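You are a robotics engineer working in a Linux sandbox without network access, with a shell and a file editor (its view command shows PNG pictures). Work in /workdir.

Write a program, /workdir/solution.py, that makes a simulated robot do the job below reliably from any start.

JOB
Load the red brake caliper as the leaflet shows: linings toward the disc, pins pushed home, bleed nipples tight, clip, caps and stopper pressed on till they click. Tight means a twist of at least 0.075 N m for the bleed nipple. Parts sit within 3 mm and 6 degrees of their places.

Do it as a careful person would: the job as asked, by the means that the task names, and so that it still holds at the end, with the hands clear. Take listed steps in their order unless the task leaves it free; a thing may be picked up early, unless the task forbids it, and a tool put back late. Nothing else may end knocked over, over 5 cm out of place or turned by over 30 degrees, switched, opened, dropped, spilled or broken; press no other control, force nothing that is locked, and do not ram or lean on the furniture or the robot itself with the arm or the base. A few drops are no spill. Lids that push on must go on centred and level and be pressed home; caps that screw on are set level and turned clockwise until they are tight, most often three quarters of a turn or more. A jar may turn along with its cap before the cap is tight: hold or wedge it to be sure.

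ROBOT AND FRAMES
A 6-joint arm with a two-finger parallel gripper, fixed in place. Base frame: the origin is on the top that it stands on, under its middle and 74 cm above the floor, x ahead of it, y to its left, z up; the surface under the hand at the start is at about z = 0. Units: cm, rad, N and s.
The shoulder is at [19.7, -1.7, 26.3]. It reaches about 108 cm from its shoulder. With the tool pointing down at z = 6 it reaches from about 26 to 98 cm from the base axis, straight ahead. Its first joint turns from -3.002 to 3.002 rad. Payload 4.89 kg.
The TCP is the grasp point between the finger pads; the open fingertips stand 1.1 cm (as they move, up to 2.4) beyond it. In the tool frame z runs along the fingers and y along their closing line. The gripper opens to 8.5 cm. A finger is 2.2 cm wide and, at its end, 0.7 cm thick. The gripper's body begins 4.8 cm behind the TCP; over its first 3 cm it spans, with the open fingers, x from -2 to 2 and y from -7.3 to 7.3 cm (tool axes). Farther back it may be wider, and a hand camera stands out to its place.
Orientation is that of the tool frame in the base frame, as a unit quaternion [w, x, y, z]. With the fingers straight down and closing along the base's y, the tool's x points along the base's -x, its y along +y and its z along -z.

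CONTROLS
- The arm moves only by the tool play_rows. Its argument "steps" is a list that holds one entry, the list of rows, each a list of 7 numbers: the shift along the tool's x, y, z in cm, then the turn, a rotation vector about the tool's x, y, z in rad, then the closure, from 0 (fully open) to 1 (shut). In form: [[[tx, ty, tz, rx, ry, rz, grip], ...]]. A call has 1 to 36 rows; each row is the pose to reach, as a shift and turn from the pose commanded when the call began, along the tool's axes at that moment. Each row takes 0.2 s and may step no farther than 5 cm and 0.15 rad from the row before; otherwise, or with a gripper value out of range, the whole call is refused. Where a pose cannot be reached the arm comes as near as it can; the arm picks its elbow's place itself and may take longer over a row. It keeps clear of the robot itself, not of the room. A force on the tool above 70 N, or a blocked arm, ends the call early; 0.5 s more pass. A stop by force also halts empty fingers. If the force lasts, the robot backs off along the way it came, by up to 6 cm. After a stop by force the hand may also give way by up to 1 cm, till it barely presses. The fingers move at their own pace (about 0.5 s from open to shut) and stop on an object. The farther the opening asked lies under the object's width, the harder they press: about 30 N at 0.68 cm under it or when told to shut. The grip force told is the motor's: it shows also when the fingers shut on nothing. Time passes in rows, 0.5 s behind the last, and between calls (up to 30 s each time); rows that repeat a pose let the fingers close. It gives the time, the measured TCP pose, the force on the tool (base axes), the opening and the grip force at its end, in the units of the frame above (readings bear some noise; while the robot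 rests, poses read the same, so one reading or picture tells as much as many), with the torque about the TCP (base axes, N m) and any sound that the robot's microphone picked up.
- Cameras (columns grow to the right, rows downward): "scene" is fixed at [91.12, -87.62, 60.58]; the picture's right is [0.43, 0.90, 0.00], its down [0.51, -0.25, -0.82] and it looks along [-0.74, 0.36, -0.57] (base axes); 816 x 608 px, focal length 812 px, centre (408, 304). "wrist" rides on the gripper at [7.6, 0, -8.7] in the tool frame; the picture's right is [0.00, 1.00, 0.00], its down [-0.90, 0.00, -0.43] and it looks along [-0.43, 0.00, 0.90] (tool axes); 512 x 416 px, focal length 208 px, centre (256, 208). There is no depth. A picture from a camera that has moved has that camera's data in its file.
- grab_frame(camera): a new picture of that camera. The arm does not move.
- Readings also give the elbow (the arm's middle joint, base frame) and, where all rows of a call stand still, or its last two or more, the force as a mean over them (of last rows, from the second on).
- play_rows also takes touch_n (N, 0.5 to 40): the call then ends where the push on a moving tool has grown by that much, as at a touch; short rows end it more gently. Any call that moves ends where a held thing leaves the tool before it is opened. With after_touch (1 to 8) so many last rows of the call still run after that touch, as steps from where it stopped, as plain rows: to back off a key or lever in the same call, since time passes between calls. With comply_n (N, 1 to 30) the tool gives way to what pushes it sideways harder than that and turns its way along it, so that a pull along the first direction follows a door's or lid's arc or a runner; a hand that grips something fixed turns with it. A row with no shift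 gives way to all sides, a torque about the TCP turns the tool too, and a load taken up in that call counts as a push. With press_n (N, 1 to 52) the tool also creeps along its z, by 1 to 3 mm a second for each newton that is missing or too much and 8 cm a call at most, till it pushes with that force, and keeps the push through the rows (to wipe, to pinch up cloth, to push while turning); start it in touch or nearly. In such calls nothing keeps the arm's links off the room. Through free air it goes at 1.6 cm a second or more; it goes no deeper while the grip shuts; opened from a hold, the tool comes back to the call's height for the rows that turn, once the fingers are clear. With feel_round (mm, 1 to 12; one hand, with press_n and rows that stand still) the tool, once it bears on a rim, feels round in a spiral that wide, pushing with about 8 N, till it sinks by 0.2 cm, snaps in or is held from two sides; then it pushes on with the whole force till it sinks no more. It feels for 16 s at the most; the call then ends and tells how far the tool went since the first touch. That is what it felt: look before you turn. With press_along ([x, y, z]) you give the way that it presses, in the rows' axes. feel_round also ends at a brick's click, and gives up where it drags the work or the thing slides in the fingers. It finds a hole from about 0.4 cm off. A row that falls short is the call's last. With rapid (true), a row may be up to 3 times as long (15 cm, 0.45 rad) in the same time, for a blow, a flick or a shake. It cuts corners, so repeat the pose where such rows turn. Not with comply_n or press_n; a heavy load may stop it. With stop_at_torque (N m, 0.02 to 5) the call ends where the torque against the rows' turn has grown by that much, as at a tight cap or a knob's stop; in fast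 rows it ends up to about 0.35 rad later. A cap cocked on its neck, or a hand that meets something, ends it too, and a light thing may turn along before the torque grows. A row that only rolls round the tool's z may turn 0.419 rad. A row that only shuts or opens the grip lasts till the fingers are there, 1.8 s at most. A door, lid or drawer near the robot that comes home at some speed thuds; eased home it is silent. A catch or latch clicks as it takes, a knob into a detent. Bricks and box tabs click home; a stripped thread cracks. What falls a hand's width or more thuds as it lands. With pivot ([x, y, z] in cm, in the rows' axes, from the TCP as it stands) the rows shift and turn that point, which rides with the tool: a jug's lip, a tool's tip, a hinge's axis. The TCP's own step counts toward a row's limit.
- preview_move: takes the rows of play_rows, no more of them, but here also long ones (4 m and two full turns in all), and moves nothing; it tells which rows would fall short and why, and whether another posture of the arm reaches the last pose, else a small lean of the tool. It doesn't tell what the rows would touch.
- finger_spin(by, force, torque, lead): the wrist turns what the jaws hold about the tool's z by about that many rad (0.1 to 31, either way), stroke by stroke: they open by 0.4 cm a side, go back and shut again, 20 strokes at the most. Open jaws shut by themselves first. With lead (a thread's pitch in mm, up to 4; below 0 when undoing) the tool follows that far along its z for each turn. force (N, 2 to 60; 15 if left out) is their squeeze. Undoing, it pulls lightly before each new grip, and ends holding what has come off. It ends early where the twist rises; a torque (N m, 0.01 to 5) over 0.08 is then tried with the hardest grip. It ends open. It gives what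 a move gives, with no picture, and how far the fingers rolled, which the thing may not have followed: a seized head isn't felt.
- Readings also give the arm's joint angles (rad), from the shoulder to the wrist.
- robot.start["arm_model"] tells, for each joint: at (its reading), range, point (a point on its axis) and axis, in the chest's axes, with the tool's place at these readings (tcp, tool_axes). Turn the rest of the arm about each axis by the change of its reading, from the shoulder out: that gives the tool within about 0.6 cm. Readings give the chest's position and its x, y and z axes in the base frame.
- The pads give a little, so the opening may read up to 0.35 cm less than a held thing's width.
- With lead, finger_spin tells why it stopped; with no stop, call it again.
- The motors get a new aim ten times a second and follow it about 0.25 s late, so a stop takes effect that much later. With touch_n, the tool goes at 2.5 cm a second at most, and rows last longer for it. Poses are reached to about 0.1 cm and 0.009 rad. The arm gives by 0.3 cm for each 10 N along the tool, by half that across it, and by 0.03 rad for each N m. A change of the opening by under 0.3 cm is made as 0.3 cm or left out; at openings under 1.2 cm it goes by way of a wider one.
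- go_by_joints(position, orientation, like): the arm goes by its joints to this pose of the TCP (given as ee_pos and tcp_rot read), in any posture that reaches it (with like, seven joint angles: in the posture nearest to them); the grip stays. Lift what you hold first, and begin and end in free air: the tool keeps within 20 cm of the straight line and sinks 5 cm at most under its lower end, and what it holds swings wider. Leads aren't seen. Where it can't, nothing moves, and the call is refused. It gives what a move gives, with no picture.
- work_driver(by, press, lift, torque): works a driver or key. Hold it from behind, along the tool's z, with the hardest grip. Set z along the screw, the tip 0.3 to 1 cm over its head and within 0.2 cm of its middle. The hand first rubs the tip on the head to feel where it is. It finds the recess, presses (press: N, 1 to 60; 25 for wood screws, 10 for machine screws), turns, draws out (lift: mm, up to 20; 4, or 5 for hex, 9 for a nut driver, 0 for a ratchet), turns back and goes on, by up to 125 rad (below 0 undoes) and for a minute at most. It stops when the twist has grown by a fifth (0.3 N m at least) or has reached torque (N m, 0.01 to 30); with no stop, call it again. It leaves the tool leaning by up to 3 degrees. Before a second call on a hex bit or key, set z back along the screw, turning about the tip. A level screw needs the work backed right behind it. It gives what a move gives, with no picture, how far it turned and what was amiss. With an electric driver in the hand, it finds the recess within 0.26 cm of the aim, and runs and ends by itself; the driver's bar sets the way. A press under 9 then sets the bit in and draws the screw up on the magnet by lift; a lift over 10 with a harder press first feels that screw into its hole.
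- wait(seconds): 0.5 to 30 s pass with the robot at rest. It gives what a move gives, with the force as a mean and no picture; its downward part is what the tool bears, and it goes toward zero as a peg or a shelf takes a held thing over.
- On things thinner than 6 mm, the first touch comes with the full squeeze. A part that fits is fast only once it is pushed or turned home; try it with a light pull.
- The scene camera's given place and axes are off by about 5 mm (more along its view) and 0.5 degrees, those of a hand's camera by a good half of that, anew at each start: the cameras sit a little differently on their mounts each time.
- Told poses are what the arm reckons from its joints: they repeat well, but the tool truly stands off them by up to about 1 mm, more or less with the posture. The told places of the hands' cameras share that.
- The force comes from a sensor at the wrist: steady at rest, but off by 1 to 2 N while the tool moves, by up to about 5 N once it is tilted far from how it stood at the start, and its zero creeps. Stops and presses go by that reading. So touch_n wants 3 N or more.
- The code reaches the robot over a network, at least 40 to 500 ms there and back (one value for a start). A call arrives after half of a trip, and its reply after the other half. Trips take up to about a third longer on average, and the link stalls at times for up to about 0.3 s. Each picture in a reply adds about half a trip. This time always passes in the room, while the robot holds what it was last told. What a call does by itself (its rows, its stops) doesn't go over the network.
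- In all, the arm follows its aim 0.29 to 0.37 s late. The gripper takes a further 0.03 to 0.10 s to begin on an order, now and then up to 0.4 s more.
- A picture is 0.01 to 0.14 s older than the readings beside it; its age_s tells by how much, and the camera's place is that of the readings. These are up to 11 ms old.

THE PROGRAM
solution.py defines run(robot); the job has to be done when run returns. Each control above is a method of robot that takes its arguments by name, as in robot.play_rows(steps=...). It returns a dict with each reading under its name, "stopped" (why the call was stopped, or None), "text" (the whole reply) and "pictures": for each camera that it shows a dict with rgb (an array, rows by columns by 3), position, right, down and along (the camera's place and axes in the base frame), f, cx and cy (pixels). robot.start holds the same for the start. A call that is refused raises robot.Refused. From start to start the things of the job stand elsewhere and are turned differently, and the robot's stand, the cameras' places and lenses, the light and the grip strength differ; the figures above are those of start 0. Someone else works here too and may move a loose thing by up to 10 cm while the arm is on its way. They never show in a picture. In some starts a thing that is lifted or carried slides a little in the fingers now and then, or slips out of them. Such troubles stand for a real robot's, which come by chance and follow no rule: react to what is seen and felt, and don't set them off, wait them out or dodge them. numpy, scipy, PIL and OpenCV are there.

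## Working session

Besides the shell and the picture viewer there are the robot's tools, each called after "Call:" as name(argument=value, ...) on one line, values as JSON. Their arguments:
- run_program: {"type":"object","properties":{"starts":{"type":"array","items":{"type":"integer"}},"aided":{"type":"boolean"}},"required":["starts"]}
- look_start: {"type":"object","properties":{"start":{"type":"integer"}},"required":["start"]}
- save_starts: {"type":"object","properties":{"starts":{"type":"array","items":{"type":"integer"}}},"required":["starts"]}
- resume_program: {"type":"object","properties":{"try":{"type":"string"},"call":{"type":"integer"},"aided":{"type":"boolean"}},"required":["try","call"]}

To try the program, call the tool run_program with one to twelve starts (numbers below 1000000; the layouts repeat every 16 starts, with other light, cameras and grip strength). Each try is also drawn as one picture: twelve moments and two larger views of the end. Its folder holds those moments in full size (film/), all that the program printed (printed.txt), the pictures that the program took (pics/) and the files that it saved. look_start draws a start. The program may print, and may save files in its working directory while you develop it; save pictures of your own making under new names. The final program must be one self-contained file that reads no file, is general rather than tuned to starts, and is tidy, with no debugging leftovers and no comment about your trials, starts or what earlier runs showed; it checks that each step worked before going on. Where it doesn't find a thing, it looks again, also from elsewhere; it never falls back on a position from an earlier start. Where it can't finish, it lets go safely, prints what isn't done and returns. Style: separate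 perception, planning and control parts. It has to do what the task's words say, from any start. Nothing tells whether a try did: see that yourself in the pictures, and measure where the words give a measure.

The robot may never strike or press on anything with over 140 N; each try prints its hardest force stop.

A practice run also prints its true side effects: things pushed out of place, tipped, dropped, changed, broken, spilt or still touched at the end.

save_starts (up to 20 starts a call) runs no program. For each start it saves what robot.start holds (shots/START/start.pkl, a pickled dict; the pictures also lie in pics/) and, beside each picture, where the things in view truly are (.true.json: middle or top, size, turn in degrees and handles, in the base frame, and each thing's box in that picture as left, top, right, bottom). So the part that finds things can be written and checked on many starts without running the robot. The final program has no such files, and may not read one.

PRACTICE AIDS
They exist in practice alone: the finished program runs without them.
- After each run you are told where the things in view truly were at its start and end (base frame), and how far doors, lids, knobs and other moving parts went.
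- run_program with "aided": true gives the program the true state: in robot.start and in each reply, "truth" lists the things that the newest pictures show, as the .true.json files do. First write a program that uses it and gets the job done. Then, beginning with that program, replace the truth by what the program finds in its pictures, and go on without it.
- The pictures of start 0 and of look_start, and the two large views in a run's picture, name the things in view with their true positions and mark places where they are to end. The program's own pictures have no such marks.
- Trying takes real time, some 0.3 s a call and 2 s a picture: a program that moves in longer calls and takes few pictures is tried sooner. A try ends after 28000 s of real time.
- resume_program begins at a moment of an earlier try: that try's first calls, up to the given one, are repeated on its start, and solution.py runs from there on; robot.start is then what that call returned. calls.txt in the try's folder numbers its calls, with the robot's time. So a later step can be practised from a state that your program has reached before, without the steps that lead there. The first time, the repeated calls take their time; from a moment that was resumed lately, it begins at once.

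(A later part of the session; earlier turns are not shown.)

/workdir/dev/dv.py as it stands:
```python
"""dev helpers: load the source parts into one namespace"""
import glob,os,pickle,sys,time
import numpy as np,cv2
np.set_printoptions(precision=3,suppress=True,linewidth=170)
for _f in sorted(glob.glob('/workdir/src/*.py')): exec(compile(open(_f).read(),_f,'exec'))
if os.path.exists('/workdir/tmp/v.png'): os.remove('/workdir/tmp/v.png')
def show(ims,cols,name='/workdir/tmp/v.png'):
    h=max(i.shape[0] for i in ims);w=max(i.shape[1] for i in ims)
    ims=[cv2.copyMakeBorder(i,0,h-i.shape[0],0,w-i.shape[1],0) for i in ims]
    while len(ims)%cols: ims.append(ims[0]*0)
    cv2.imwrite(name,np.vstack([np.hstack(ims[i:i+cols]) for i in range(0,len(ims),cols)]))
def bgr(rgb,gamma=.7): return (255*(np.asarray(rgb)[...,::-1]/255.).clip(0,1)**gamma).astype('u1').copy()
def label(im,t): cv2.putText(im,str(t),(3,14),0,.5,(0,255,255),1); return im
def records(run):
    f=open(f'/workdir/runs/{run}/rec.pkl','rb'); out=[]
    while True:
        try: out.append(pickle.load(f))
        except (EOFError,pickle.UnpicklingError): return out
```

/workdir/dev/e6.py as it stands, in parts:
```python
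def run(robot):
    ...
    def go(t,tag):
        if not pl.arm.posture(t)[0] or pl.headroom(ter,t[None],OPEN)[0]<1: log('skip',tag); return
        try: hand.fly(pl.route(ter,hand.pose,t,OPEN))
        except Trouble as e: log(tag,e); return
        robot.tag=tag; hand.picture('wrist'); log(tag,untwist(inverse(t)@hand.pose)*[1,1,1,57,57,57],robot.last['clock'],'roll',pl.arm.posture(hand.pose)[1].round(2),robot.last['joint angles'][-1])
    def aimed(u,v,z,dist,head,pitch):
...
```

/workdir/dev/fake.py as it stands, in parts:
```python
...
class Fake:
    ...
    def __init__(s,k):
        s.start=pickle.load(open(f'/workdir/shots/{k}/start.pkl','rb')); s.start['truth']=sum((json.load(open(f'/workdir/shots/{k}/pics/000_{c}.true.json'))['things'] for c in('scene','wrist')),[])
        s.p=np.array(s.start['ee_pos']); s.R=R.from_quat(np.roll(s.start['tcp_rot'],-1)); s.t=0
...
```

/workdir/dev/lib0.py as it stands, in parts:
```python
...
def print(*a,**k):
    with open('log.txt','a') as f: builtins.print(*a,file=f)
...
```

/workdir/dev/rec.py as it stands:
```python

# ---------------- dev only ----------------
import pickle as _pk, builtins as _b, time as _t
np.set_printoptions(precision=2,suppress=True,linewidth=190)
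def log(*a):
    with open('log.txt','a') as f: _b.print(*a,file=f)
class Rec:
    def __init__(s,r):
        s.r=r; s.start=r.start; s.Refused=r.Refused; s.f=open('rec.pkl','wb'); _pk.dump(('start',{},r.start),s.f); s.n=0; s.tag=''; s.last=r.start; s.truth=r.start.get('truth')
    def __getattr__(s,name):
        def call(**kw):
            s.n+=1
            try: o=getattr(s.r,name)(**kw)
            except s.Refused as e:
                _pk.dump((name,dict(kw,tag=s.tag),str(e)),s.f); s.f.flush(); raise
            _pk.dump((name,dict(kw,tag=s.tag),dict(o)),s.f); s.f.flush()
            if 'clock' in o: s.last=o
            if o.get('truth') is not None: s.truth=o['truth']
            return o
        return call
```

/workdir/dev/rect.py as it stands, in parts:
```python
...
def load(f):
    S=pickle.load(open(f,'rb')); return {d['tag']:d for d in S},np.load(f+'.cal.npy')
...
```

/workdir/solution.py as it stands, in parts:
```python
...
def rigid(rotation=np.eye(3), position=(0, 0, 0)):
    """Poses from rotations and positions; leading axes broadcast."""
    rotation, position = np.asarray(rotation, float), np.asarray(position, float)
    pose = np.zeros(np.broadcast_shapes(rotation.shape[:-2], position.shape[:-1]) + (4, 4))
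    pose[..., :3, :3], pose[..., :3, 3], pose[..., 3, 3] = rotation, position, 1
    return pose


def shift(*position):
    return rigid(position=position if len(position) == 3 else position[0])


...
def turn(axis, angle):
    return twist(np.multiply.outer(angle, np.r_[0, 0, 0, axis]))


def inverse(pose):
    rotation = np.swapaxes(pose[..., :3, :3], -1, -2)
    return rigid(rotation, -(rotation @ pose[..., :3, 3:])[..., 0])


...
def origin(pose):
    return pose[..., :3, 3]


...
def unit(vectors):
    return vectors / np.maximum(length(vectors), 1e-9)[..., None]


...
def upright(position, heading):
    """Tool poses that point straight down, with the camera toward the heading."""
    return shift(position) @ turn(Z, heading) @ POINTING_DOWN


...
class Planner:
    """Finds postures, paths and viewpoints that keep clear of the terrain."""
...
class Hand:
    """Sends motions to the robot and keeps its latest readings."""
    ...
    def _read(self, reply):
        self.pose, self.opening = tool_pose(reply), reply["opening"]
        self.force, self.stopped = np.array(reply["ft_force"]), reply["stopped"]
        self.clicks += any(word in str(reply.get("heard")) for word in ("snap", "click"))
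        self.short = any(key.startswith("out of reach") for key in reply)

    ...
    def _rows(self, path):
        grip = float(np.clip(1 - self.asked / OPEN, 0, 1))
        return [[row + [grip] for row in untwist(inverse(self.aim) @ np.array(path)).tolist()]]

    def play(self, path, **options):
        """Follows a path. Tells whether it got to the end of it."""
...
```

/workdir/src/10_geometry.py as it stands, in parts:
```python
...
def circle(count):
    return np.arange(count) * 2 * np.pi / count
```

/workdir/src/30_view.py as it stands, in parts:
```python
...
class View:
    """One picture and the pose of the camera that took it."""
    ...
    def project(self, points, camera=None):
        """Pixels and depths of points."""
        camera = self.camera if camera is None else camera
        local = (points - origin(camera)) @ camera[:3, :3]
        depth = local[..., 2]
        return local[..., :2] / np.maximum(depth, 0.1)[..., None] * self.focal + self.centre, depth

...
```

Call:
run_program(starts=[41,44,45,46,47,48], aided=true)

```text
start 41: the program crashed; ended at 2 s after 2 calls; force stops 0; side effects: none; picture: runs/013_start41/film.png
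truly, at the start (base frame, cm): caliper pad middle [45.2, -68.7, 4.0], turned 135.0 degrees; pad shim middle [38.2, -75.7, 4.6], turned 135.0 degrees; pad pin middle [11.5, -49.9, 2.3], turned 135.0 degrees; caliper pad middle [41.8, -72.1, 4.0], turned 135.0 degrees; pad shim middle [35.3, -78.6, 4.6], turned 135.0 degrees; pad pin middle [14.0, -52.4, 2.3], turned 135.0 degrees; spring clip middle [16.2, -39.3, 2.3], turned 13.0 degrees; bleed nipple middle [29.8, -44.4, 0.7], turned 167.0 degrees; bleed nipple middle [35.3, -49.3, 0.7], turned -32.0 degrees; dust cap middle [14.1, -64.8, 0.8], turned -88.0 degrees; dust cap middle [18.7, -63.9, 0.8], turned -37.0 degrees; port stopper middle [48.4, -63.0, 0.9], turned -61.0 degrees; base gasket middle [-6.7, -36.3, 1.9], turned 135.0 degrees; head gasket middle [-12.9, -30.1, 1.9], turned 135.0 degrees; thick washer middle [-3.0, -28.9, 2.0], turned 135.0 degrees; cylinder barrel middle [-22.5, -26.0, 2.7], turned 45.0 degrees
truly, at the end (base frame, cm): caliper pad middle [45.2, -68.7, 4.0], turned 135.0 degrees; pad shim middle [38.2, -75.7, 4.6], turned 135.0 degrees; pad pin middle [11.5, -49.9, 2.3], turned 135.0 degrees; caliper pad middle [41.8, -72.1, 4.0], turned 135.0 degrees; pad shim middle [35.3, -78.6, 4.6], turned 135.0 degrees; pad pin middle [14.0, -52.4, 2.3], turned 135.0 degrees; spring clip middle [16.2, -39.3, 2.3], turned 13.0 degrees; bleed nipple middle [29.8, -44.4, 0.7], turned 167.0 degrees; bleed nipple middle [35.3, -49.3, 0.7], turned -32.0 degrees; dust cap middle [14.1, -64.8, 0.8], turned -88.0 degrees; dust cap middle [18.7, -63.9, 0.8], turned -37.0 degrees; port stopper middle [48.4, -63.0, 0.9], turned -61.0 degrees; base gasket middle [-6.7, -36.3, 1.9], turned 135.0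 degrees; head gasket middle [-12.9, -30.1, 1.9], turned 135.0 degrees; thick washer middle [-3.0, -28.9, 2.0], turned 135.0 degrees; cylinder barrel middle [-22.5, -26.0, 2.7], turned 45.0 degrees
Traceback (most recent call last):
  File "solution.py", line 694, in run
    hand.fly(np.r_[pl.line(hand.pose,up),pl.line(up,t)])
    ~~~~~~~~^^^^^^^^^^^^^^^^^^^^^^^^^^^^^^^^^^^^^^^^^^^^
  File "solution.py", line 638, in fly
    raise Trouble(f"the arm did not get there: {self.stopped or 'out of reach'}")
<run_path>.Trouble: the arm did not get there: out of reach

start 44: the program ran to its end; ended at 87 s after 80 calls; force stops 0; side effects: none; picture: runs/013_start44/film.png
truly, at the start (base frame, cm): caliper pad middle [38.1, -68.7, 4.0], turned 135.0 degrees; pad shim middle [31.1, -75.7, 4.6], turned 135.0 degrees; pad pin middle [4.4, -49.9, 2.3], turned 135.0 degrees; caliper pad middle [34.7, -72.1, 4.0], turned 135.0 degrees; pad shim middle [28.2, -78.6, 4.6], turned 135.0 degrees; pad pin middle [6.9, -52.4, 2.3], turned 135.0 degrees; spring clip middle [23.8, -69.4, 0.9], turned 5.0 degrees; bleed nipple middle [-0.1, -59.1, 0.7], turned 172.0 degrees; bleed nipple middle [1.6, -37.0, 0.7], turned -141.0 degrees; dust cap middle [12.5, -73.4, 0.8], turned 149.0 degrees; dust cap middle [15.9, -34.7, 0.8], turned 150.0 degrees; port stopper middle [17.8, -68.2, 0.9], turned -132.0 degrees; thick washer middle [-7.6, -31.5, 2.0], turned 135.0 degrees; base gasket middle [-13.8, -36.3, 1.9], turned 135.0 degrees; thick washer middle [-10.1, -28.9, 2.0], turned 135.0 degrees; dowel sleeve middle [-6.8, -25.7, 1.6], turned 135.0 degrees
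truly, at the end (base frame, cm): caliper pad middle [38.1, -68.7, 4.0], turned 135.0 degrees; pad shim middle [31.1, -75.7, 4.6], turned 135.0 degrees; pad pin middle [4.4, -49.9, 2.3], turned 135.0 degrees; caliper pad middle [34.7, -72.1, 4.0], turned 135.0 degrees; pad shim middle [28.2, -78.6, 4.6], turned 135.0 degrees; pad pin middle [6.9, -52.4, 2.3], turned 135.0 degrees; spring clip middle [23.8, -69.4, 0.9], turned 5.0 degrees; bleed nipple middle [-0.1, -59.1, 0.7], turned 172.0 degrees; bleed nipple middle [1.6, -37.0, 0.7], turned -141.0 degrees; dust cap middle [12.5, -73.4, 0.8], turned 149.0 degrees; dust cap middle [15.9, -34.7, 0.8], turned 150.0 degrees; port stopper middle [17.8, -68.2, 0.9], turned -132.0 degrees; base gasket middle [-13.8, -36.3, 1.9], turned 135.0 degrees; thick washer middle [-7.6, -31.5, 2.0], turned 135.0 degrees; thick washer middle [-10.1, -28.9, 2.0], turned 135.0 degrees; caliper leaflet middle [2.5, -80.8, 13.3], turned 136.0 degrees

start 45: the program ran to its end; ended at 121 s after 93 calls; force stops 0; side effects: none; picture: runs/013_start45/film.png
truly, at the start (base frame, cm): caliper pad middle [21.7, 80.5, 4.0], turned -90.0 degrees; pad shim middle [31.5, 80.5, 4.6], turned -90.0 degrees; pad pin middle [32.2, 43.4, 2.3], turned -90.0 degrees; caliper pad middle [26.5, 80.5, 4.0], turned -90.0 degrees; pad shim middle [35.7, 80.5, 4.6], turned -90.0 degrees; pad pin middle [32.2, 47.0, 2.3], turned -90.0 degrees; spring clip middle [33.8, 34.1, 0.9], turned -22.0 degrees; bleed nipple middle [37.5, 65.6, 0.7], turned -122.0 degrees; bleed nipple middle [17.0, 59.3, 0.7], turned -157.0 degrees; dust cap middle [37.6, 58.0, 0.8], turned -129.0 degrees; dust cap middle [33.4, 55.8, 1.4], turned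 -14.0 degrees; port stopper middle [24.7, 31.4, 0.9], turned 46.0 degrees; caliper leaflet middle [53.1, 72.0, 13.3], turned -96.0 degrees; base gasket middle [35.4, 20.9, 1.9], turned -90.0 degrees; thick washer middle [27.6, 21.9, 2.0], turned -90.0 degrees
truly, at the end (base frame, cm): caliper pad middle [21.7, 80.5, 4.0], turned -90.0 degrees; pad shim middle [31.5, 80.5, 4.6], turned -90.0 degrees; pad pin middle [32.2, 43.4, 2.3], turned -90.0 degrees; caliper pad middle [26.5, 80.5, 4.0], turned -90.0 degrees; pad shim middle [35.7, 80.5, 4.6], turned -90.0 degrees; pad pin middle [32.2, 47.0, 2.3], turned -90.0 degrees; spring clip middle [33.8, 34.1, 0.9], turned -22.0 degrees; bleed nipple middle [37.5, 65.6, 0.7], turned -122.0 degrees; bleed nipple middle [17.0, 59.3, 0.7], turned -157.0 degrees; dust cap middle [37.6, 58.0, 0.8], turned -129.0 degrees; dust cap middle [33.4, 55.8, 1.4], turned -14.0 degrees; port stopper middle [24.7, 31.4, 0.9], turned 46.0 degrees; thick washer middle [27.6, 21.9, 2.0], turned -90.0 degrees; base gasket middle [35.4, 20.9, 1.9], turned -90.0 degrees; thick washer middle [27.6, 18.3, 2.0], turned -90.0 degrees; dowel sleeve middle [23.0, 18.3, 1.6], turned -90.0 degrees

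start 46: the program ran to its end; ended at 139 s after 85 calls; force stops 0; side effects: none; picture: runs/013_start46/film.png
truly, at the start (base frame, cm): caliper pad middle [41.6, -65.2, 4.0], turned 135.0 degrees; pad shim middle [34.7, -72.1, 4.6], turned 135.0 degrees; pad pin middle [7.9, -46.4, 2.3], turned 135.0 degrees; caliper pad middle [38.2, -68.6, 4.0], turned 135.0 degrees; pad shim middle [31.7, -75.1, 4.6], turned 135.0 degrees; pad pin middle [10.4, -48.9, 2.3], turned 135.0 degrees; spring clip middle [23.8, -37.8, 0.9], turned -87.0 degrees; bleed nipple middle [18.6, -49.4, 1.3], turned 173.0 degrees; bleed nipple middle [-3.0, -39.4, 0.7], turned 45.0 degrees; dust cap middle [16.8, -32.0, 0.8], turned 125.0 degrees; dust cap middle [4.7, -53.9, 0.8], turned -145.0 degrees; port stopper middle [36.3, -47.4, 0.9], turned -78.0 degrees
truly, at the end (base frame, cm): caliper pad middle [41.6, -65.2, 4.0], turned 135.0 degrees; pad shim middle [34.7, -72.1, 4.6], turned 135.0 degrees; pad pin middle [7.9, -46.4, 2.3], turned 135.0 degrees; caliper pad middle [38.2, -68.6, 4.0], turned 135.0 degrees; pad shim middle [31.7, -75.1, 4.6], turned 135.0 degrees; pad pin middle [10.4, -48.9, 2.3], turned 135.0 degrees; spring clip middle [23.8, -37.8, 0.9], turned -87.0 degrees; bleed nipple middle [18.6, -49.4, 1.3], turned 173.0 degrees; bleed nipple middle [-3.0, -39.4, 0.7], turned 45.0 degrees; dust cap middle [16.8, -32.0, 0.8], turned 125.0 degrees; port stopper middle [36.3, -47.4, 0.9], turned -78.0 degrees

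start 47: the program ran to its end; ended at 135 s after 90 calls; force stops 0; side effects: none; picture: runs/013_start47/film.png
truly, at the start (base frame, cm): caliper pad middle [21.7, 85.5, 4.0], turned -90.0 degrees; pad shim middle [31.5, 85.5, 4.6], turned -90.0 degrees; pad pin middle [32.2, 48.4, 2.3], turned -90.0 degrees; caliper pad middle [26.5, 85.5, 4.0], turned -90.0 degrees; pad shim middle [35.7, 85.5, 4.6], turned -90.0 degrees; pad pin middle [32.2, 52.0, 2.3], turned -90.0 degrees; spring clip middle [32.3, 37.9, 0.9], turned 64.0 degrees; bleed nipple middle [40.8, 53.5, 0.7], turned -62.0 degrees; bleed nipple middle [38.3, 62.4, 0.7], turned 23.0 degrees; dust cap middle [38.4, 73.6, 0.8], turned -56.0 degrees; dust cap middle [26.4, 40.1, 0.8], turned 68.0 degrees; port stopper middle [15.7, 62.0, 0.9], turned -4.0 degrees
truly, at the end (base frame, cm): caliper pad middle [21.7, 85.5, 4.0], turned -90.0 degrees; pad shim middle [31.5, 85.5, 4.6], turned -90.0 degrees; pad pin middle [32.2, 48.4, 2.3], turned -90.0 degrees; caliper pad middle [26.5, 85.5, 4.0], turned -90.0 degrees; pad shim middle [35.7, 85.5, 4.6], turned -90.0 degrees; pad pin middle [32.2, 52.0, 2.3], turned -90.0 degrees; spring clip middle [32.3, 37.9, 0.9], turned 64.0 degrees; bleed nipple middle [40.8, 53.5, 0.7], turned -62.0 degrees; bleed nipple middle [38.3, 62.4, 0.7], turned 23.0 degrees; dust cap middle [38.4, 73.6, 0.8], turned -56.0 degrees; dust cap middle [26.4, 40.1, 0.8], turned 68.0 degrees; port stopper middle [15.7, 62.0, 0.9], turned -4.0 degrees; thick washer middle [27.6, 26.9, 2.0], turned -90.0 degrees; dowel sleeve middle [23.0, 23.3, 1.6], turned -90.0 degrees; thick washer middle [27.6, 23.3, 2.0], turned -90.0 degrees; base gasket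 middle [35.4, 25.9, 1.9], turned -90.0 degrees

start 48: the program ran to its end; ended at 124 s after 89 calls; force stops 0; side effects: none; picture: runs/013_start48/film.png
truly, at the start (base frame, cm): caliper pad middle [45.2, -75.8, 4.0], turned 135.0 degrees; pad shim middle [38.2, -82.7, 4.6], turned 135.0 degrees; pad pin middle [11.5, -57.0, 2.3], turned 135.0 degrees; caliper pad middle [41.8, -79.1, 4.0], turned 135.0 degrees; pad shim middle [35.3, -85.7, 4.6], turned 135.0 degrees; pad pin middle [14.0, -59.5, 2.3], turned 135.0 degrees; spring clip middle [10.3, -40.4, 0.9], turned -180.0 degrees; bleed nipple middle [14.5, -43.9, 0.7], turned -171.0 degrees; bleed nipple middle [4.9, -47.2, 0.7], turned 9.0 degrees; dust cap middle [28.8, -55.9, 1.4], turned 43.0 degrees; dust cap middle [17.0, -73.7, 0.8], turned -71.0 degrees; port stopper middle [13.6, -69.9, 0.9], turned -40.0 degrees; base gasket middle [-6.7, -43.3, 1.9], turned 135.0 degrees; thick washer middle [-0.5, -38.5, 2.0], turned 135.0 degrees; thick washer middle [-3.0, -36.0, 2.0], turned 135.0 degrees; thick washer middle [-5.6, -33.4, 2.0], turned 135.0 degrees
truly, at the end (base frame, cm): caliper pad middle [45.2, -75.8, 4.0], turned 135.0 degrees; pad shim middle [38.2, -82.7, 4.6], turned 135.0 degrees; pad pin middle [11.5, -57.0, 2.3], turned 135.0 degrees; caliper pad middle [41.8, -79.1, 4.0], turned 135.0 degrees; pad shim middle [35.3, -85.7, 4.6], turned 135.0 degrees; pad pin middle [14.0, -59.5, 2.3], turned 135.0 degrees; spring clip middle [10.3, -40.4, 0.9], turned -180.0 degrees; bleed nipple middle [14.5, -43.9, 0.7], turned -171.0 degrees; bleed nipple middle [4.9, -47.2, 0.7], turned 9.0 degrees; dust cap middle [28.8, -55.9, 1.4], turned 43.0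 degrees; dust cap middle [17.0, -73.7, 0.8], turned -71.0 degrees; port stopper middle [13.6, -69.9, 0.9], turned -40.0 degrees; thick washer middle [-0.5, -38.5, 2.0], turned 135.0 degrees; base gasket middle [-6.7, -43.3, 1.9], turned 135.0 degrees; thick washer middle [-3.0, -36.0, 2.0], turned 135.0 degrees; dowel sleeve middle [0.2, -32.7, 1.6], turned 135.0 degrees
```

```bash
cd /workdir; head -22 runs/012_start41/log.txt | cut -c1-900; grep -h "^sweep" runs/012_start4[468]/log.txt | cut -c1-200;  grep -h "skip\|did not\|refused" runs/012*/log.txt | sort | uniq -c
```

```text
head: cannot open 'runs/012_start41/log.txt' for reading: No such file or directory
grep: runs/012_start4[468]/log.txt: No such file or directory
grep: runs/012*/log.txt: No such file or directory
```

```bash
cd /workdir; head -3 runs/013_start41/log.txt | cut -c1-600; head -2 runs/013_start44/log.txt | cut -c1-1100; grep -h "^sweep" runs/013_start4[468]/log.txt | cut -c1-170;  grep -h "skip\|did not\|refused" runs/013*/log.txt | sort | uniq -c | cut -c1-100
```

```text
refused it found no way there; nothing moved
sweep 3 40 -1.6830745365327542 {'stopped': 'None', 'would fall short': "row 7, 8, 9, 10, 11, 12, 13, 14, 15, 16, 17, 18, 19, 20, 21, 22, 23, 24, 25, 26, 27, 28, 29, 30 (row 7: the arm would meet the robot's body; short by 1.0 cm and 0.017 rad; no clear posture reaches the last pose from here)", 'truth': "[{'name': 'caliper pad', 'centre': [38.1, -68.7, 4.0], 'size': [7.8, 1.5, 6.5], 'yaw': 135.0, 'tilt': 2, 'foot_top_z': [0.8, 7.3]}, {'name': 'pad shim', 'centre': [31.1, -75.7, 4.6], 'size': [7.8, 0.2, 7.6], 'yaw': 135.0, 'tilt': 0, 'foot_top_z': [0.8, 8.4]}, {'name': 'pad pin', 'centre': [4.4, -49.9, 2.3], 'size': [1.2, 1.2, 9.2], 'yaw': 135.0, 'tilt': 90, 'foot_top_z': [1.6,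 3.0]}, {'name': 'cal", 'pictures': '{}'} would fall short: row 7, 8, 9, 10, 11, 12, 13, 14, 15, 16, 17, 18, 19, 20, 21, 22, 23, 24, 25, 26, 27, 28, 29, 30 (row 7: the arm would meet the robot's body; short by 1.0 cm and 0.017 rad; no clear posture reaches the last pose from here)
sweep 3 55 -1.5875827461446066 {'stopped': 'None', 'would fall short': "row 11, 12, 13, 14, 15, 16, 17, 18, 19, 20, 21, 22, 23, 24, 25, 26, 27, 28, 29, 30 (row 11: the arm would meet the robot's body; short by 0.7 cm and 0.017 rad; no clear posture reaches the last pose from here)", 'truth': "[{'name': 'caliper pad', 'centre': [38.1, -68.7, 4.0], 'size': [7.8, 1.5, 6.5], 'yaw': 135.0, 'tilt': 2, 'foot_top_z': [0.8, 7.3]}, {'name': 'pad shim', 'centre': [31.1, -75.7, 4.6], 'size': [7.8, 0.2, 7.6], 'yaw': 135.0, 'tilt': 0, 'foot_top_z': [0.8, 8.4]}, {'name': 'pad pin', 'centre': [4.4, -49.9, 2.3], 'size': [1.2, 1.2, 9.2], 'yaw': 135.0, 'tilt': 90, 'foot_top_z': [1.6, 3.0]}, {'name': 'cal", 'pictures': '{}'} 
sweep 3 40 -1.6830745365327542 {'stopped': 'None', 'would fall short': "row 7, 8, 9, 10, 11, 12, 13, 14, 15, 16, 17, 18, 19, 20, 21, 22, 23, 24, 25, 26, 27, 28, 29, 30 (r
sweep 3 55 -1.5875827461446066 {'stopped': 'None', 'would fall short': "row 11, 12, 13, 14, 15, 16, 17, 18, 19, 20, 21, 22, 23, 24, 25, 26, 27, 28, 29, 30 (row 11: the ar
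sweep 3 75 -1.5211004525253178 {'stopped': 'None', 'would fall short': "row 29, 30 (row 29: the arm would meet the robot's body; short by 1.9 cm and 0.017 rad; no clear p
sweep 15 45 -1.64383328916365 {'stopped': 'None', 'would fall short': "row 11, 12, 13, 14, 15, 16, 17, 18, 19, 20, 21, 22, 23, 24, 25, 26, 27, 28, 29, 30 (row 11: the arm
sweep 30 50 -1.6127857965062309 {'stopped': 'None', 'would fall short': "row 11, 12, 13, 14, 15, 16, 17, 18, 19, 20, 21, 22, 23, 24, 25, 26, 27, 28, 29, 30 (row 11: the a
sweep 3 40 -1.6164353572980052 {'stopped': 'None', 'would fall short': "row 9, 10, 11, 12, 13, 14, 15, 16, 17, 18, 19, 20, 21, 22, 23, 24, 25, 26, 27, 28, 29, 30 (row 9: 
sweep 3 55 -1.5209435669098577 {'stopped': 'None', 'would fall short': "row 13, 14, 15, 16, 17, 18, 19, 20, 21, 22, 23, 24, 25, 26, 27, 28, 29, 30 (row 13: the arm would 
sweep 3 75 -1.4544612732905688 {'stopped': 'None', 'every row is in reach': '', 'truth': "[{'name': 'caliper pad', 'centre': [41.6, -65.2, 4.0], 'size': [7.8, 1.5, 6.5], 
sweep 15 45 -1.577194109928901 {'stopped': 'None', 'would fall short': "row 12, 13, 14, 15, 16, 17, 18, 19, 20, 21, 22, 23, 24, 25, 26, 27, 28, 29, 30 (row 12: the arm wo
sweep 30 50 -1.546146617271482 {'stopped': 'None', 'would fall short': "row 13, 14, 15, 16, 17, 18, 19, 20, 21, 22, 23, 24, 25, 26, 27, 28, 29, 30 (row 13: the arm would 
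sweep 3 40 -1.610015077125226 {'stopped': 'None', 'would fall short': "row 9, 10, 11, 12, 13, 14, 15, 16, 17, 18, 19, 20, 21, 22, 23, 24, 25, 26, 27, 28, 29, 30 (row 9: t
sweep 3 55 -1.5145232867370784 {'stopped': 'None', 'would fall short': "row 13, 14, 15, 16, 17, 18, 19, 20, 21, 22, 23, 24, 25, 26, 27, 28, 29, 30 (row 13: the arm would 
sweep 3 75 -1.4480409931177896 {'stopped': 'None', 'every row is in reach': '', 'truth': "[{'name': 'caliper pad', 'centre': [45.2, -75.8, 4.0], 'size': [7.8, 1.5, 6.5], 
sweep 15 45 -1.5707738297561218 {'stopped': 'None', 'would fall short': "row 12, 13, 14, 15, 16, 17, 18, 19, 20, 21, 22, 23, 24, 25, 26, 27, 28, 29, 30 (row 12: the arm w
sweep 30 50 -1.5397263370987027 {'stopped': 'None', 'would fall short': "row 13, 14, 15, 16, 17, 18, 19, 20, 21, 22, 23, 24, 25, 26, 27, 28, 29, 30 (row 13: the arm would
      3 bleed nipple|-0.1,-59.1,0.7 the arm did not get there: out of reach
      3 bleed nipple|-3.0,-39.4,0.7 the arm did not get there: out of reach
      3 bleed nipple|1.6,-37.0,0.7 the arm did not get there: out of reach
      3 dust cap|15.9,-34.7,0.8 the arm did not get there: out of reach
      2 dust cap|4.7,-53.9,0.8 the arm did not get there: out of reach
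      1 pad pin|6.9,-52.4,2.3 the arm did not get there: out of reach
      1 refused it found no way there; nothing moved
      2 skip cal
      2 survey the arm did not get there: out of reach
```

```bash
cd /workdir && cat > tmp/g.py <<'E'
import sys; sys.path.insert(0,'/workdir/dev')
from dv import *
ims=[]
for k in (57,89,73,14,7,6):
    s=pickle.load(open(f'shots/{k}/start.pkl','rb')); v=View(s['pictures']['scene']); im=bgr(v.rgb)
    for x in range(-30,31,10):
        for y in range(-30,31,10):
            p=v.project(np.array([x,y,10.]))[0].astype(int); cv2.circle(im,tuple(p),2,(0,255,255),-1)
            if x%20==0 and y%20==0: cv2.putText(im,f'{x},{y}',tuple(p),0,.35,(0,255,255),1)
    ims.append(label(im[:360,376:].copy(),k)); print(k,s['ee_pos'],s['joint angles'],s['elbow'])
show(ims,3)
E
python3 tmp/g.py
```

```text
57 [-4.61, -38.49, 38.29] [1.642, -1.634, 0.0, 1.503, -0.134, 1.571, 1.641] [8.41, -42.39, 23.69]
89 [-6.88, -38.21, 38.23] [1.585, -1.634, 0.0, 1.491, -0.143, 1.571, 1.583] [5.91, -42.4, 23.6]
73 [13.08, -41.9, 32.37] [-1.724, -0.168, 0.0, 2.04, 1.873, 1.571, -1.724] [7.79, 6.91, 68.2]
14 [5.42, -59.25, 36.23] [-1.81, 0.218, 0.0, 1.541, 1.759, 1.571, -1.808] [4.51, -9.12, 67.81]
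7 [22.47, -53.55, 27.72] [-1.513, 0.204, 0.0, 1.787, 1.991, 1.571, -1.513] [7.19, -8.59, 67.9]
6 [31.62, -51.62, 36.71] [-1.346, 0.178, 0.0, 1.578, 1.756, 1.571, -1.344] [8.41, -7.19, 68.1]
```

View /workdir/tmp/v.png

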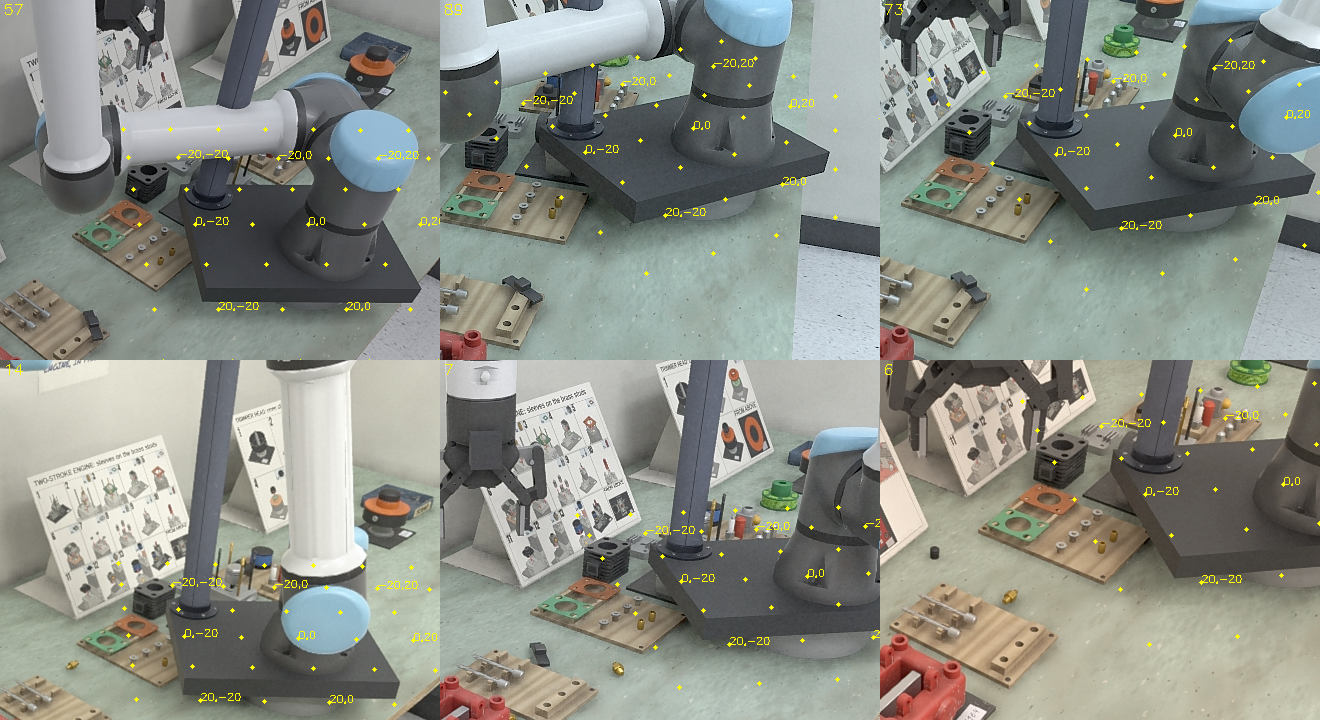

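```bash
cd /workdir && cat > dev/e7.py <<'E'
def run(robot):
    robot=Rec(robot); hand=Hand(robot); pl=Planner(robot.start); log(robot.start['joint angles'])
    def pv(P):
        o=robot.preview_move(steps=hand._rows(P)); s=o.get('would fall short')
        return 'ok' if s is None else s[s.index('('):][:110]
    for d in (X,-X,Y,-Y,Z,-Z):
        log(d,pv([shift(d*k)@hand.pose for k in range(1,31)]))
    A=shift(6,0,0)
    for sg in(1,-1): log('swing',sg,pv([A@turn(Z,sg*k*.04)@inverse(A)@hand.pose for k in range(1,36)]))
    for p in((29,-58,40),(29,-58,55),(40,-40,60),(45,0,60),(0,-50,60),(-20,-45,55),(-40,-20,55),(-40,20,55),(20,-35,70),(-10,-70,40)):
        t=upright(p,np.pi); sw=np.arctan2(p[1],p[0]-6)-.25
        log(p,pv([t]))
    for p in((29,-58,40),(29,-58,55),(40,-40,60),(45,0,60),(0,-60,60),(-10,-70,40),(20,-35,70)):
        t=upright(p,np.pi); sw=np.arctan2(p[1],p[0]-6)-.25
        for like in(dict(like=[sw,.3,0,1.5,1.8,1.57,sw]),{}):
            try:
                hand._read(robot.go_by_joints(position=origin(t).tolist(),orientation=[0,0,1,0],**like)); hand.aim=hand.pose; log(p,like,robot.last['joint angles'],robot.last['clock'],hand.stopped,hand.pose[:3,3])
            except robot.Refused as e: log(p,bool(like),'refused',e)
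        if robot.last['joint angles'][1]>-.5: break
E
cat src/*.py dev/rec.py dev/e7.py > solution.py
```

```text
(no output)
```

Call:
run_program(starts=[41,57], aided=true)

```text
start 41: the program ran to its end; ended at 9 s after 32 calls; force stops 0; side effects: none; picture: runs/014_start41/film.png
truly, at the start (base frame, cm): caliper pad middle [45.2, -68.7, 4.0], turned 135.0 degrees; pad shim middle [38.2, -75.7, 4.6], turned 135.0 degrees; pad pin middle [11.5, -49.9, 2.3], turned 135.0 degrees; caliper pad middle [41.8, -72.1, 4.0], turned 135.0 degrees; pad shim middle [35.3, -78.6, 4.6], turned 135.0 degrees; pad pin middle [14.0, -52.4, 2.3], turned 135.0 degrees; spring clip middle [16.2, -39.3, 2.3], turned 13.0 degrees; bleed nipple middle [29.8, -44.4, 0.7], turned 167.0 degrees; bleed nipple middle [35.3, -49.3, 0.7], turned -32.0 degrees; dust cap middle [14.1, -64.8, 0.8], turned -88.0 degrees; dust cap middle [18.7, -63.9, 0.8], turned -37.0 degrees; port stopper middle [48.4, -63.0, 0.9], turned -61.0 degrees; base gasket middle [-6.7, -36.3, 1.9], turned 135.0 degrees; head gasket middle [-12.9, -30.1, 1.9], turned 135.0 degrees; thick washer middle [-3.0, -28.9, 2.0], turned 135.0 degrees; cylinder barrel middle [-22.5, -26.0, 2.7], turned 45.0 degrees
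truly, at the end (base frame, cm): caliper pad middle [45.2, -68.7, 4.0], turned 135.0 degrees; pad shim middle [38.2, -75.7, 4.6], turned 135.0 degrees; pad pin middle [11.5, -49.9, 2.3], turned 135.0 degrees; caliper pad middle [41.8, -72.1, 4.0], turned 135.0 degrees; pad shim middle [35.3, -78.6, 4.6], turned 135.0 degrees; pad pin middle [14.0, -52.4, 2.3], turned 135.0 degrees; spring clip middle [16.2, -39.3, 2.3], turned 13.0 degrees; bleed nipple middle [29.8, -44.4, 0.7], turned 167.0 degrees; bleed nipple middle [35.3, -49.3, 0.7], turned -32.0 degrees; dust cap middle [14.1, -64.8, 0.8], turned -88.0 degrees; dust cap middle [18.7, -63.9, 0.8], turned -37.0 degrees; port stopper middle [48.4, -63.0, 0.9], turned -61.0 degrees; base gasket middle [-6.7, -36.3, 1.9], turned 135.0 degrees; head gasket middle [-12.9, -30.1, 1.9], turned 135.0 degrees; thick washer middle [-3.0, -28.9, 2.0], turned 135.0 degrees; cylinder barrel middle [-22.5, -26.0, 2.7], turned 45.0 degrees

start 57: the program ran to its end; ended at 3 s after 32 calls; force stops 0; side effects: none; picture: runs/014_start57/film.png
truly, at the start (base frame, cm): caliper pad middle [45.2, -68.7, 4.0], turned 135.0 degrees; pad shim middle [38.2, -75.7, 4.6], turned 135.0 degrees; pad pin middle [11.5, -49.9, 2.3], turned 135.0 degrees; caliper pad middle [41.8, -72.1, 4.0], turned 135.0 degrees; pad shim middle [35.3, -78.6, 4.6], turned 135.0 degrees; pad pin middle [14.0, -52.4, 2.3], turned 135.0 degrees; spring clip middle [16.2, -39.3, 2.3], turned 13.0 degrees; bleed nipple middle [29.8, -44.4, 0.7], turned 167.0 degrees; bleed nipple middle [35.3, -49.3, 0.7], turned -32.0 degrees; dust cap middle [14.1, -64.8, 0.8], turned -88.0 degrees; dust cap middle [18.7, -63.9, 0.8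], turned -37.0 degrees; port stopper middle [48.4, -63.0, 0.9], turned -61.0 degrees; base gasket middle [-6.7, -36.3, 1.9], turned 135.0 degrees; thick washer middle [-0.5, -31.5, 2.0], turned 135.0 degrees; thick washer middle [-3.0, -28.9, 2.0], turned 135.0 degrees; head gasket middle [-12.9, -30.1, 1.9], turned 135.0 degrees
truly, at the end (base frame, cm): caliper pad middle [45.2, -68.7, 4.0], turned 135.0 degrees; pad shim middle [38.2, -75.7, 4.6], turned 135.0 degrees; pad pin middle [11.5, -49.9, 2.3], turned 135.0 degrees; caliper pad middle [41.8, -72.1, 4.0], turned 135.0 degrees; pad shim middle [35.3, -78.6, 4.6], turned 135.0 degrees; pad pin middle [14.0, -52.4, 2.3], turned 135.0 degrees; spring clip middle [16.2, -39.3, 2.3], turned 13.0 degrees; bleed nipple middle [29.8, -44.4, 0.7], turned 167.0 degrees; bleed nipple middle [35.3, -49.3, 0.7], turned -32.0 degrees; dust cap middle [14.1, -64.8, 0.8], turned -88.0 degrees; dust cap middle [18.7, -63.9, 0.8], turned -37.0 degrees; port stopper middle [48.4, -63.0, 0.9], turned -61.0 degrees; base gasket middle [-6.7, -36.3, 1.9], turned 135.0 degrees; thick washer middle [-0.5, -31.5, 2.0], turned 135.0 degrees; thick washer middle [-3.0, -28.9, 2.0], turned 135.0 degrees; head gasket middle [-12.9, -30.1, 1.9], turned 135.0 degrees
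```

```bash
cd /workdir; for k in 41 57; do cat $(ls -d runs/*_start$k | tail -1)/log.txt | cut -c1-200; done
```

```text
[1.424, -1.632, 0.0, 1.463, -0.168, 1.571, 1.422]
[1. 0. 0.] (row 1: the arm would meet the robot's body; short by 0.9 cm and 0.0 rad; another posture of the arm reaches t
[-1. -0. -0.] ok
[0. 1. 0.] (row 13: the arm would meet the robot's body; short by 0.6 cm and 0.0 rad; no clear posture reaches the last p
[-0. -1. -0.] (row 2: the arm would meet the robot's body; short by 0.6 cm and 0.0 rad; no clear posture reaches the last po
[0. 0. 1.] (row 29: the arm would meet the robot's body; short by 1.0 cm and 0.0 rad; no clear posture reaches the last p
[-0. -0. -1.] (row 2: joint 2 at its end (1 is at the shoulder); short by 0.7 cm and 0.0 rad; no clear posture reaches the l
swing 1 (row 1: the arm would meet the robot's body; short by 1.4 cm and 0.035 rad; another posture of the arm reaches
swing -1 ok
(29, -58, 40) (row 1: the arm would meet the robot's body; short by 47.0 cm and 0.0 rad; another posture of the arm reaches 
(29, -58, 55) (row 1: the arm would meet the robot's body; short by 49.8 cm and 0.0 rad; another posture of the arm reaches 
(40, -40, 60) (row 1: the arm would meet the robot's body; short by 57.2 cm and 0.0 rad; another posture of the arm reaches 
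(45, 0, 60) (row 1: the arm would meet the robot's body; short by 71.8 cm and 0.0 rad; another posture of the arm reaches 
(0, -50, 60) (row 1: the arm would meet the robot's body; short by 28.4 cm and 0.0 rad; another posture of the arm reaches 
(-20, -45, 55) ok
(-40, -20, 55) ok
(-40, 20, 55) ok
(20, -35, 70) (row 1: the arm would meet the robot's body; short by 45.5 cm and 0.0 rad; another posture of the arm reaches 
(-10, -70, 40) (row 1: the arm would meet the robot's body; short by 32.7 cm and 0.0 rad; no clear posture reaches the last p
(29, -58, 40) True refused it found no way there; nothing moved
(29, -58, 40) False refused it found no way there; nothing moved
(29, -58, 55) True refused it found no way there; nothing moved
(29, -58, 55) False refused it found no way there; nothing moved
(40, -40, 60) True refused it found no way there; nothing moved
(40, -40, 60) False refused it found no way there; nothing moved
(45, 0, 60) True refused it found no way there; nothing moved
(45, 0, 60) False refused it found no way there; nothing moved
(0, -60, 60) True refused it found no way there; nothing moved
(0, -60, 60) False refused it found no way there; nothing moved
(-10, -70, 40) True refused it found no way there; nothing moved
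(-10, -70, 40) False refused it found no way there; nothing moved
(20, -35, 70) True refused it found no way there; nothing moved
(20, -35, 70) False refused it found no way there; nothing moved
[1.642, -1.634, 0.0, 1.503, -0.134, 1.571, 1.641]
[1. 0. 0.] (row 4: the arm would meet the robot's body; short by 0.5 cm and 0.0 rad; another posture of the arm reaches t
[-1. -0. -0.] (row 1: the arm would meet the robot's body; short by 0.9 cm and 0.0 rad; another posture of the arm reaches t
[0. 1. 0.] (row 14: the arm would meet the robot's body; short by 1.1 cm and 0.0 rad; no clear posture reaches the last p
[-0. -1. -0.] (row 4: the arm would meet the robot's body; short by 0.5 cm and 0.0 rad; another posture of the arm reaches t
[0. 0. 1.] ok
[-0. -0. -1.] (row 2: joint 2 at its end (1 is at the shoulder); short by 0.8 cm and 0.0 rad; no clear posture reaches the l
swing 1 (row 3: the arm would meet the robot's body; short by 1.0 cm and 0.017 rad; another posture of the arm reaches
swing -1 (row 1: the arm would meet the robot's body; short by 1.4 cm and 0.035 rad; another posture of the arm reaches
(29, -58, 40) (row 1: the arm would meet the robot's body; short by 34.3 cm and 0.0 rad; another posture of the arm reaches 
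(29, -58, 55) (row 1: the arm would meet the robot's body; short by 37.5 cm and 0.0 rad; another posture of the arm reaches 
(40, -40, 60) (row 1: the arm would meet the robot's body; short by 45.8 cm and 0.0 rad; another posture of the arm reaches 
(45, 0, 60) (row 1: the arm would meet the robot's body; short by 62.3 cm and 0.0 rad; another posture of the arm reaches 
(0, -50, 60) (row 1: joint 3 at its end (1 is at the shoulder); short by 0.7 cm and 0.0 rad; no clear posture reaches the l
(-20, -45, 55) (row 1: the arm would meet the robot's body; short by 23.3 cm and 0.0 rad; another posture of the arm reaches 
(-40, -20, 55) (row 1: the arm would meet the robot's body; short by 43.0 cm and 0.0 rad; another posture of the arm reaches 
(-40, 20, 55) (row 1: the arm would meet the robot's body; short by 69.9 cm and 0.0 rad; another posture of the arm reaches 
(20, -35, 70) (row 1: the arm would meet the robot's body; short by 34.8 cm and 0.0 rad; no clear posture reaches the last p
(-10, -70, 40) (row 1: the arm would meet the robot's body; short by 31.2 cm and 0.0 rad; no clear posture reaches the last p
(29, -58, 40) True refused it found no way there; nothing moved
(29, -58, 40) False refused it found no way there; nothing moved
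(29, -58, 55) True refused it found no way there; nothing moved
(29, -58, 55) False refused it found no way there; nothing moved
(40, -40, 60) True refused it found no way there; nothing moved
(40, -40, 60) False refused it found no way there; nothing moved
(45, 0, 60) True refused it found no way there; nothing moved
(45, 0, 60) False refused it found no way there; nothing moved
(0, -60, 60) True refused it found no way there; nothing moved
(0, -60, 60) False refused it found no way there; nothing moved
(-10, -70, 40) True refused it found no way there; nothing moved
(-10, -70, 40) False refused it found no way there; nothing moved
(20, -35, 70) True refused it found no way there; nothing moved
(20, -35, 70) False refused it found no way there; nothing moved
```

```bash
cd /workdir && cat > dev/e7.py <<'E'
def run(robot):
    robot=Rec(robot); hand=Hand(robot); pl=Planner(robot.start); log(robot.start['joint angles'])
    m=robot.start['arm_model']; chest=np.array(robot.start['chest position'])
    def fk(q):
        T=np.eye(4)
        for a,p,d in zip(np.array(m['axis']),np.array(m['point'])+chest,q-np.array(m['at'])): T=T@shift(p)@turn(unit(a),d)@shift(-p)
        return T@rigid(Rotation.from_matrix(np.transpose(m['tool_axes'])).as_matrix(),m['tcp']+chest)
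    def pv(P):
        o=robot.preview_move(steps=hand._rows(P)); s=o.get('would fall short')
        return 'ok' if s is None else s[s.index('('):][:110]
    q=np.array(robot.start['joint angles']); s=q[0]
    for goal in ([s,-.75,0,.4,-.35,1.57,q[6]],[s,-.75,0,.4,-.35,.7,q[6]],[s,.1,0,.5,.6,.7,q[6]],[0,.1,0,.9,1,1.57,0],[-1.3,.1,0,1.4,1.5,1.57,0]):
        q0=np.array(robot.last['joint angles']); n=int(np.ceil(abs(goal-q0).max()/.35))
        for k in range(1,n+1):
            q=q0+(goal-q0)*k/n; t=fk(q); qa=np.array(robot.last['joint angles'])
            try:
                hand._read(robot.go_by_joints(position=origin(t).tolist(),orientation=np.roll(Rotation.from_matrix(t[:3,:3]).as_quat(),1).tolist(),like=q.tolist())); hand.aim=hand.pose; how='joints'
            except robot.Refused as e:
                P=[fk(qa+(q-qa)*j/10) for j in range(1,11)]; how='rows '+pv(P)
                if how=='rows ok': hand.play(P); hand.aim=hand.pose
            log(how,q,np.array(robot.last['joint angles']),robot.last['clock'],hand.stopped,hand.pose[:3,3],hand.force)
E
cat src/*.py dev/rec.py dev/e7.py > solution.py
```

```text
(no output)
```

Call:
run_program(starts=[41,57], aided=true)

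```text
start 41: the program ran to its end; ended at 30 s after 22 calls; force stops 0; side effects: none; picture: runs/015_start41/film.png
truly, at the start (base frame, cm): caliper pad middle [45.2, -68.7, 4.0], turned 135.0 degrees; pad shim middle [38.2, -75.7, 4.6], turned 135.0 degrees; pad pin middle [11.5, -49.9, 2.3], turned 135.0 degrees; caliper pad middle [41.8, -72.1, 4.0], turned 135.0 degrees; pad shim middle [35.3, -78.6, 4.6], turned 135.0 degrees; pad pin middle [14.0, -52.4, 2.3], turned 135.0 degrees; spring clip middle [16.2, -39.3, 2.3], turned 13.0 degrees; bleed nipple middle [29.8, -44.4, 0.7], turned 167.0 degrees; bleed nipple middle [35.3, -49.3, 0.7], turned -32.0 degrees; dust cap middle [14.1, -64.8, 0.8], turned -88.0 degrees; dust cap middle [18.7, -63.9, 0.8], turned -37.0 degrees; port stopper middle [48.4, -63.0, 0.9], turned -61.0 degrees; base gasket middle [-6.7, -36.3, 1.9], turned 135.0 degrees; head gasket middle [-12.9, -30.1, 1.9], turned 135.0 degrees; thick washer middle [-3.0, -28.9, 2.0], turned 135.0 degrees; cylinder barrel middle [-22.5, -26.0, 2.7], turned 45.0 degrees
truly, at the end (base frame, cm): caliper pad middle [45.2, -68.7, 4.0], turned 135.0 degrees; pad shim middle [38.2, -75.7, 4.6], turned 135.0 degrees; pad pin middle [11.5, -49.9, 2.3], turned 135.0 degrees; caliper pad middle [41.8, -72.1, 4.0], turned 135.0 degrees; pad shim middle [35.3, -78.6, 4.6], turned 135.0 degrees; pad pin middle [14.0, -52.4, 2.3], turned 135.0 degrees; spring clip middle [16.2, -39.3, 2.3], turned 13.0 degrees; bleed nipple middle [29.8, -44.4, 0.7], turned 167.0 degrees; bleed nipple middle [35.3, -49.3, 0.7], turned -32.0 degrees; dust cap middle [14.1, -64.8, 0.8], turned -88.0 degrees; dust cap middle [18.7, -63.9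, 0.8], turned -37.0 degrees; port stopper middle [48.4, -63.0, 0.9], turned -61.0 degrees

start 57: the program ran to its end; ended at 12 s after 41 calls; force stops 0; side effects: none; picture: runs/015_start57/film.png
truly, at the start (base frame, cm): caliper pad middle [45.2, -68.7, 4.0], turned 135.0 degrees; pad shim middle [38.2, -75.7, 4.6], turned 135.0 degrees; pad pin middle [11.5, -49.9, 2.3], turned 135.0 degrees; caliper pad middle [41.8, -72.1, 4.0], turned 135.0 degrees; pad shim middle [35.3, -78.6, 4.6], turned 135.0 degrees; pad pin middle [14.0, -52.4, 2.3], turned 135.0 degrees; spring clip middle [16.2, -39.3, 2.3], turned 13.0 degrees; bleed nipple middle [29.8, -44.4, 0.7], turned 167.0 degrees; bleed nipple middle [35.3, -49.3, 0.7], turned -32.0 degrees; dust cap middle [14.1, -64.8, 0.8], turned -88.0 degrees; dust cap middle [18.7, -63.9, 0.8], turned -37.0 degrees; port stopper middle [48.4, -63.0, 0.9], turned -61.0 degrees; base gasket middle [-6.7, -36.3, 1.9], turned 135.0 degrees; thick washer middle [-0.5, -31.5, 2.0], turned 135.0 degrees; thick washer middle [-3.0, -28.9, 2.0], turned 135.0 degrees; head gasket middle [-12.9, -30.1, 1.9], turned 135.0 degrees
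truly, at the end (base frame, cm): caliper pad middle [45.2, -68.7, 4.0], turned 135.0 degrees; pad shim middle [38.2, -75.7, 4.6], turned 135.0 degrees; pad pin middle [11.5, -49.9, 2.3], turned 135.0 degrees; caliper pad middle [41.8, -72.1, 4.0], turned 135.0 degrees; pad shim middle [35.3, -78.6, 4.6], turned 135.0 degrees; pad pin middle [14.0, -52.4, 2.3], turned 135.0 degrees; spring clip middle [16.2, -39.3, 2.3], turned 13.0 degrees; bleed nipple middle [29.8, -44.4, 0.7], turned 167.0 degrees; bleed nipple middle [35.3, -49.3, 0.7], turned -32.0 degrees; dust cap middle [14.1, -64.8, 0.8], turned -88.0 degrees; dust cap middle [18.7, -63.9, 0.8], turned -37.0 degrees; port stopper middle [48.4, -63.0, 0.9], turned -61.0 degrees
```

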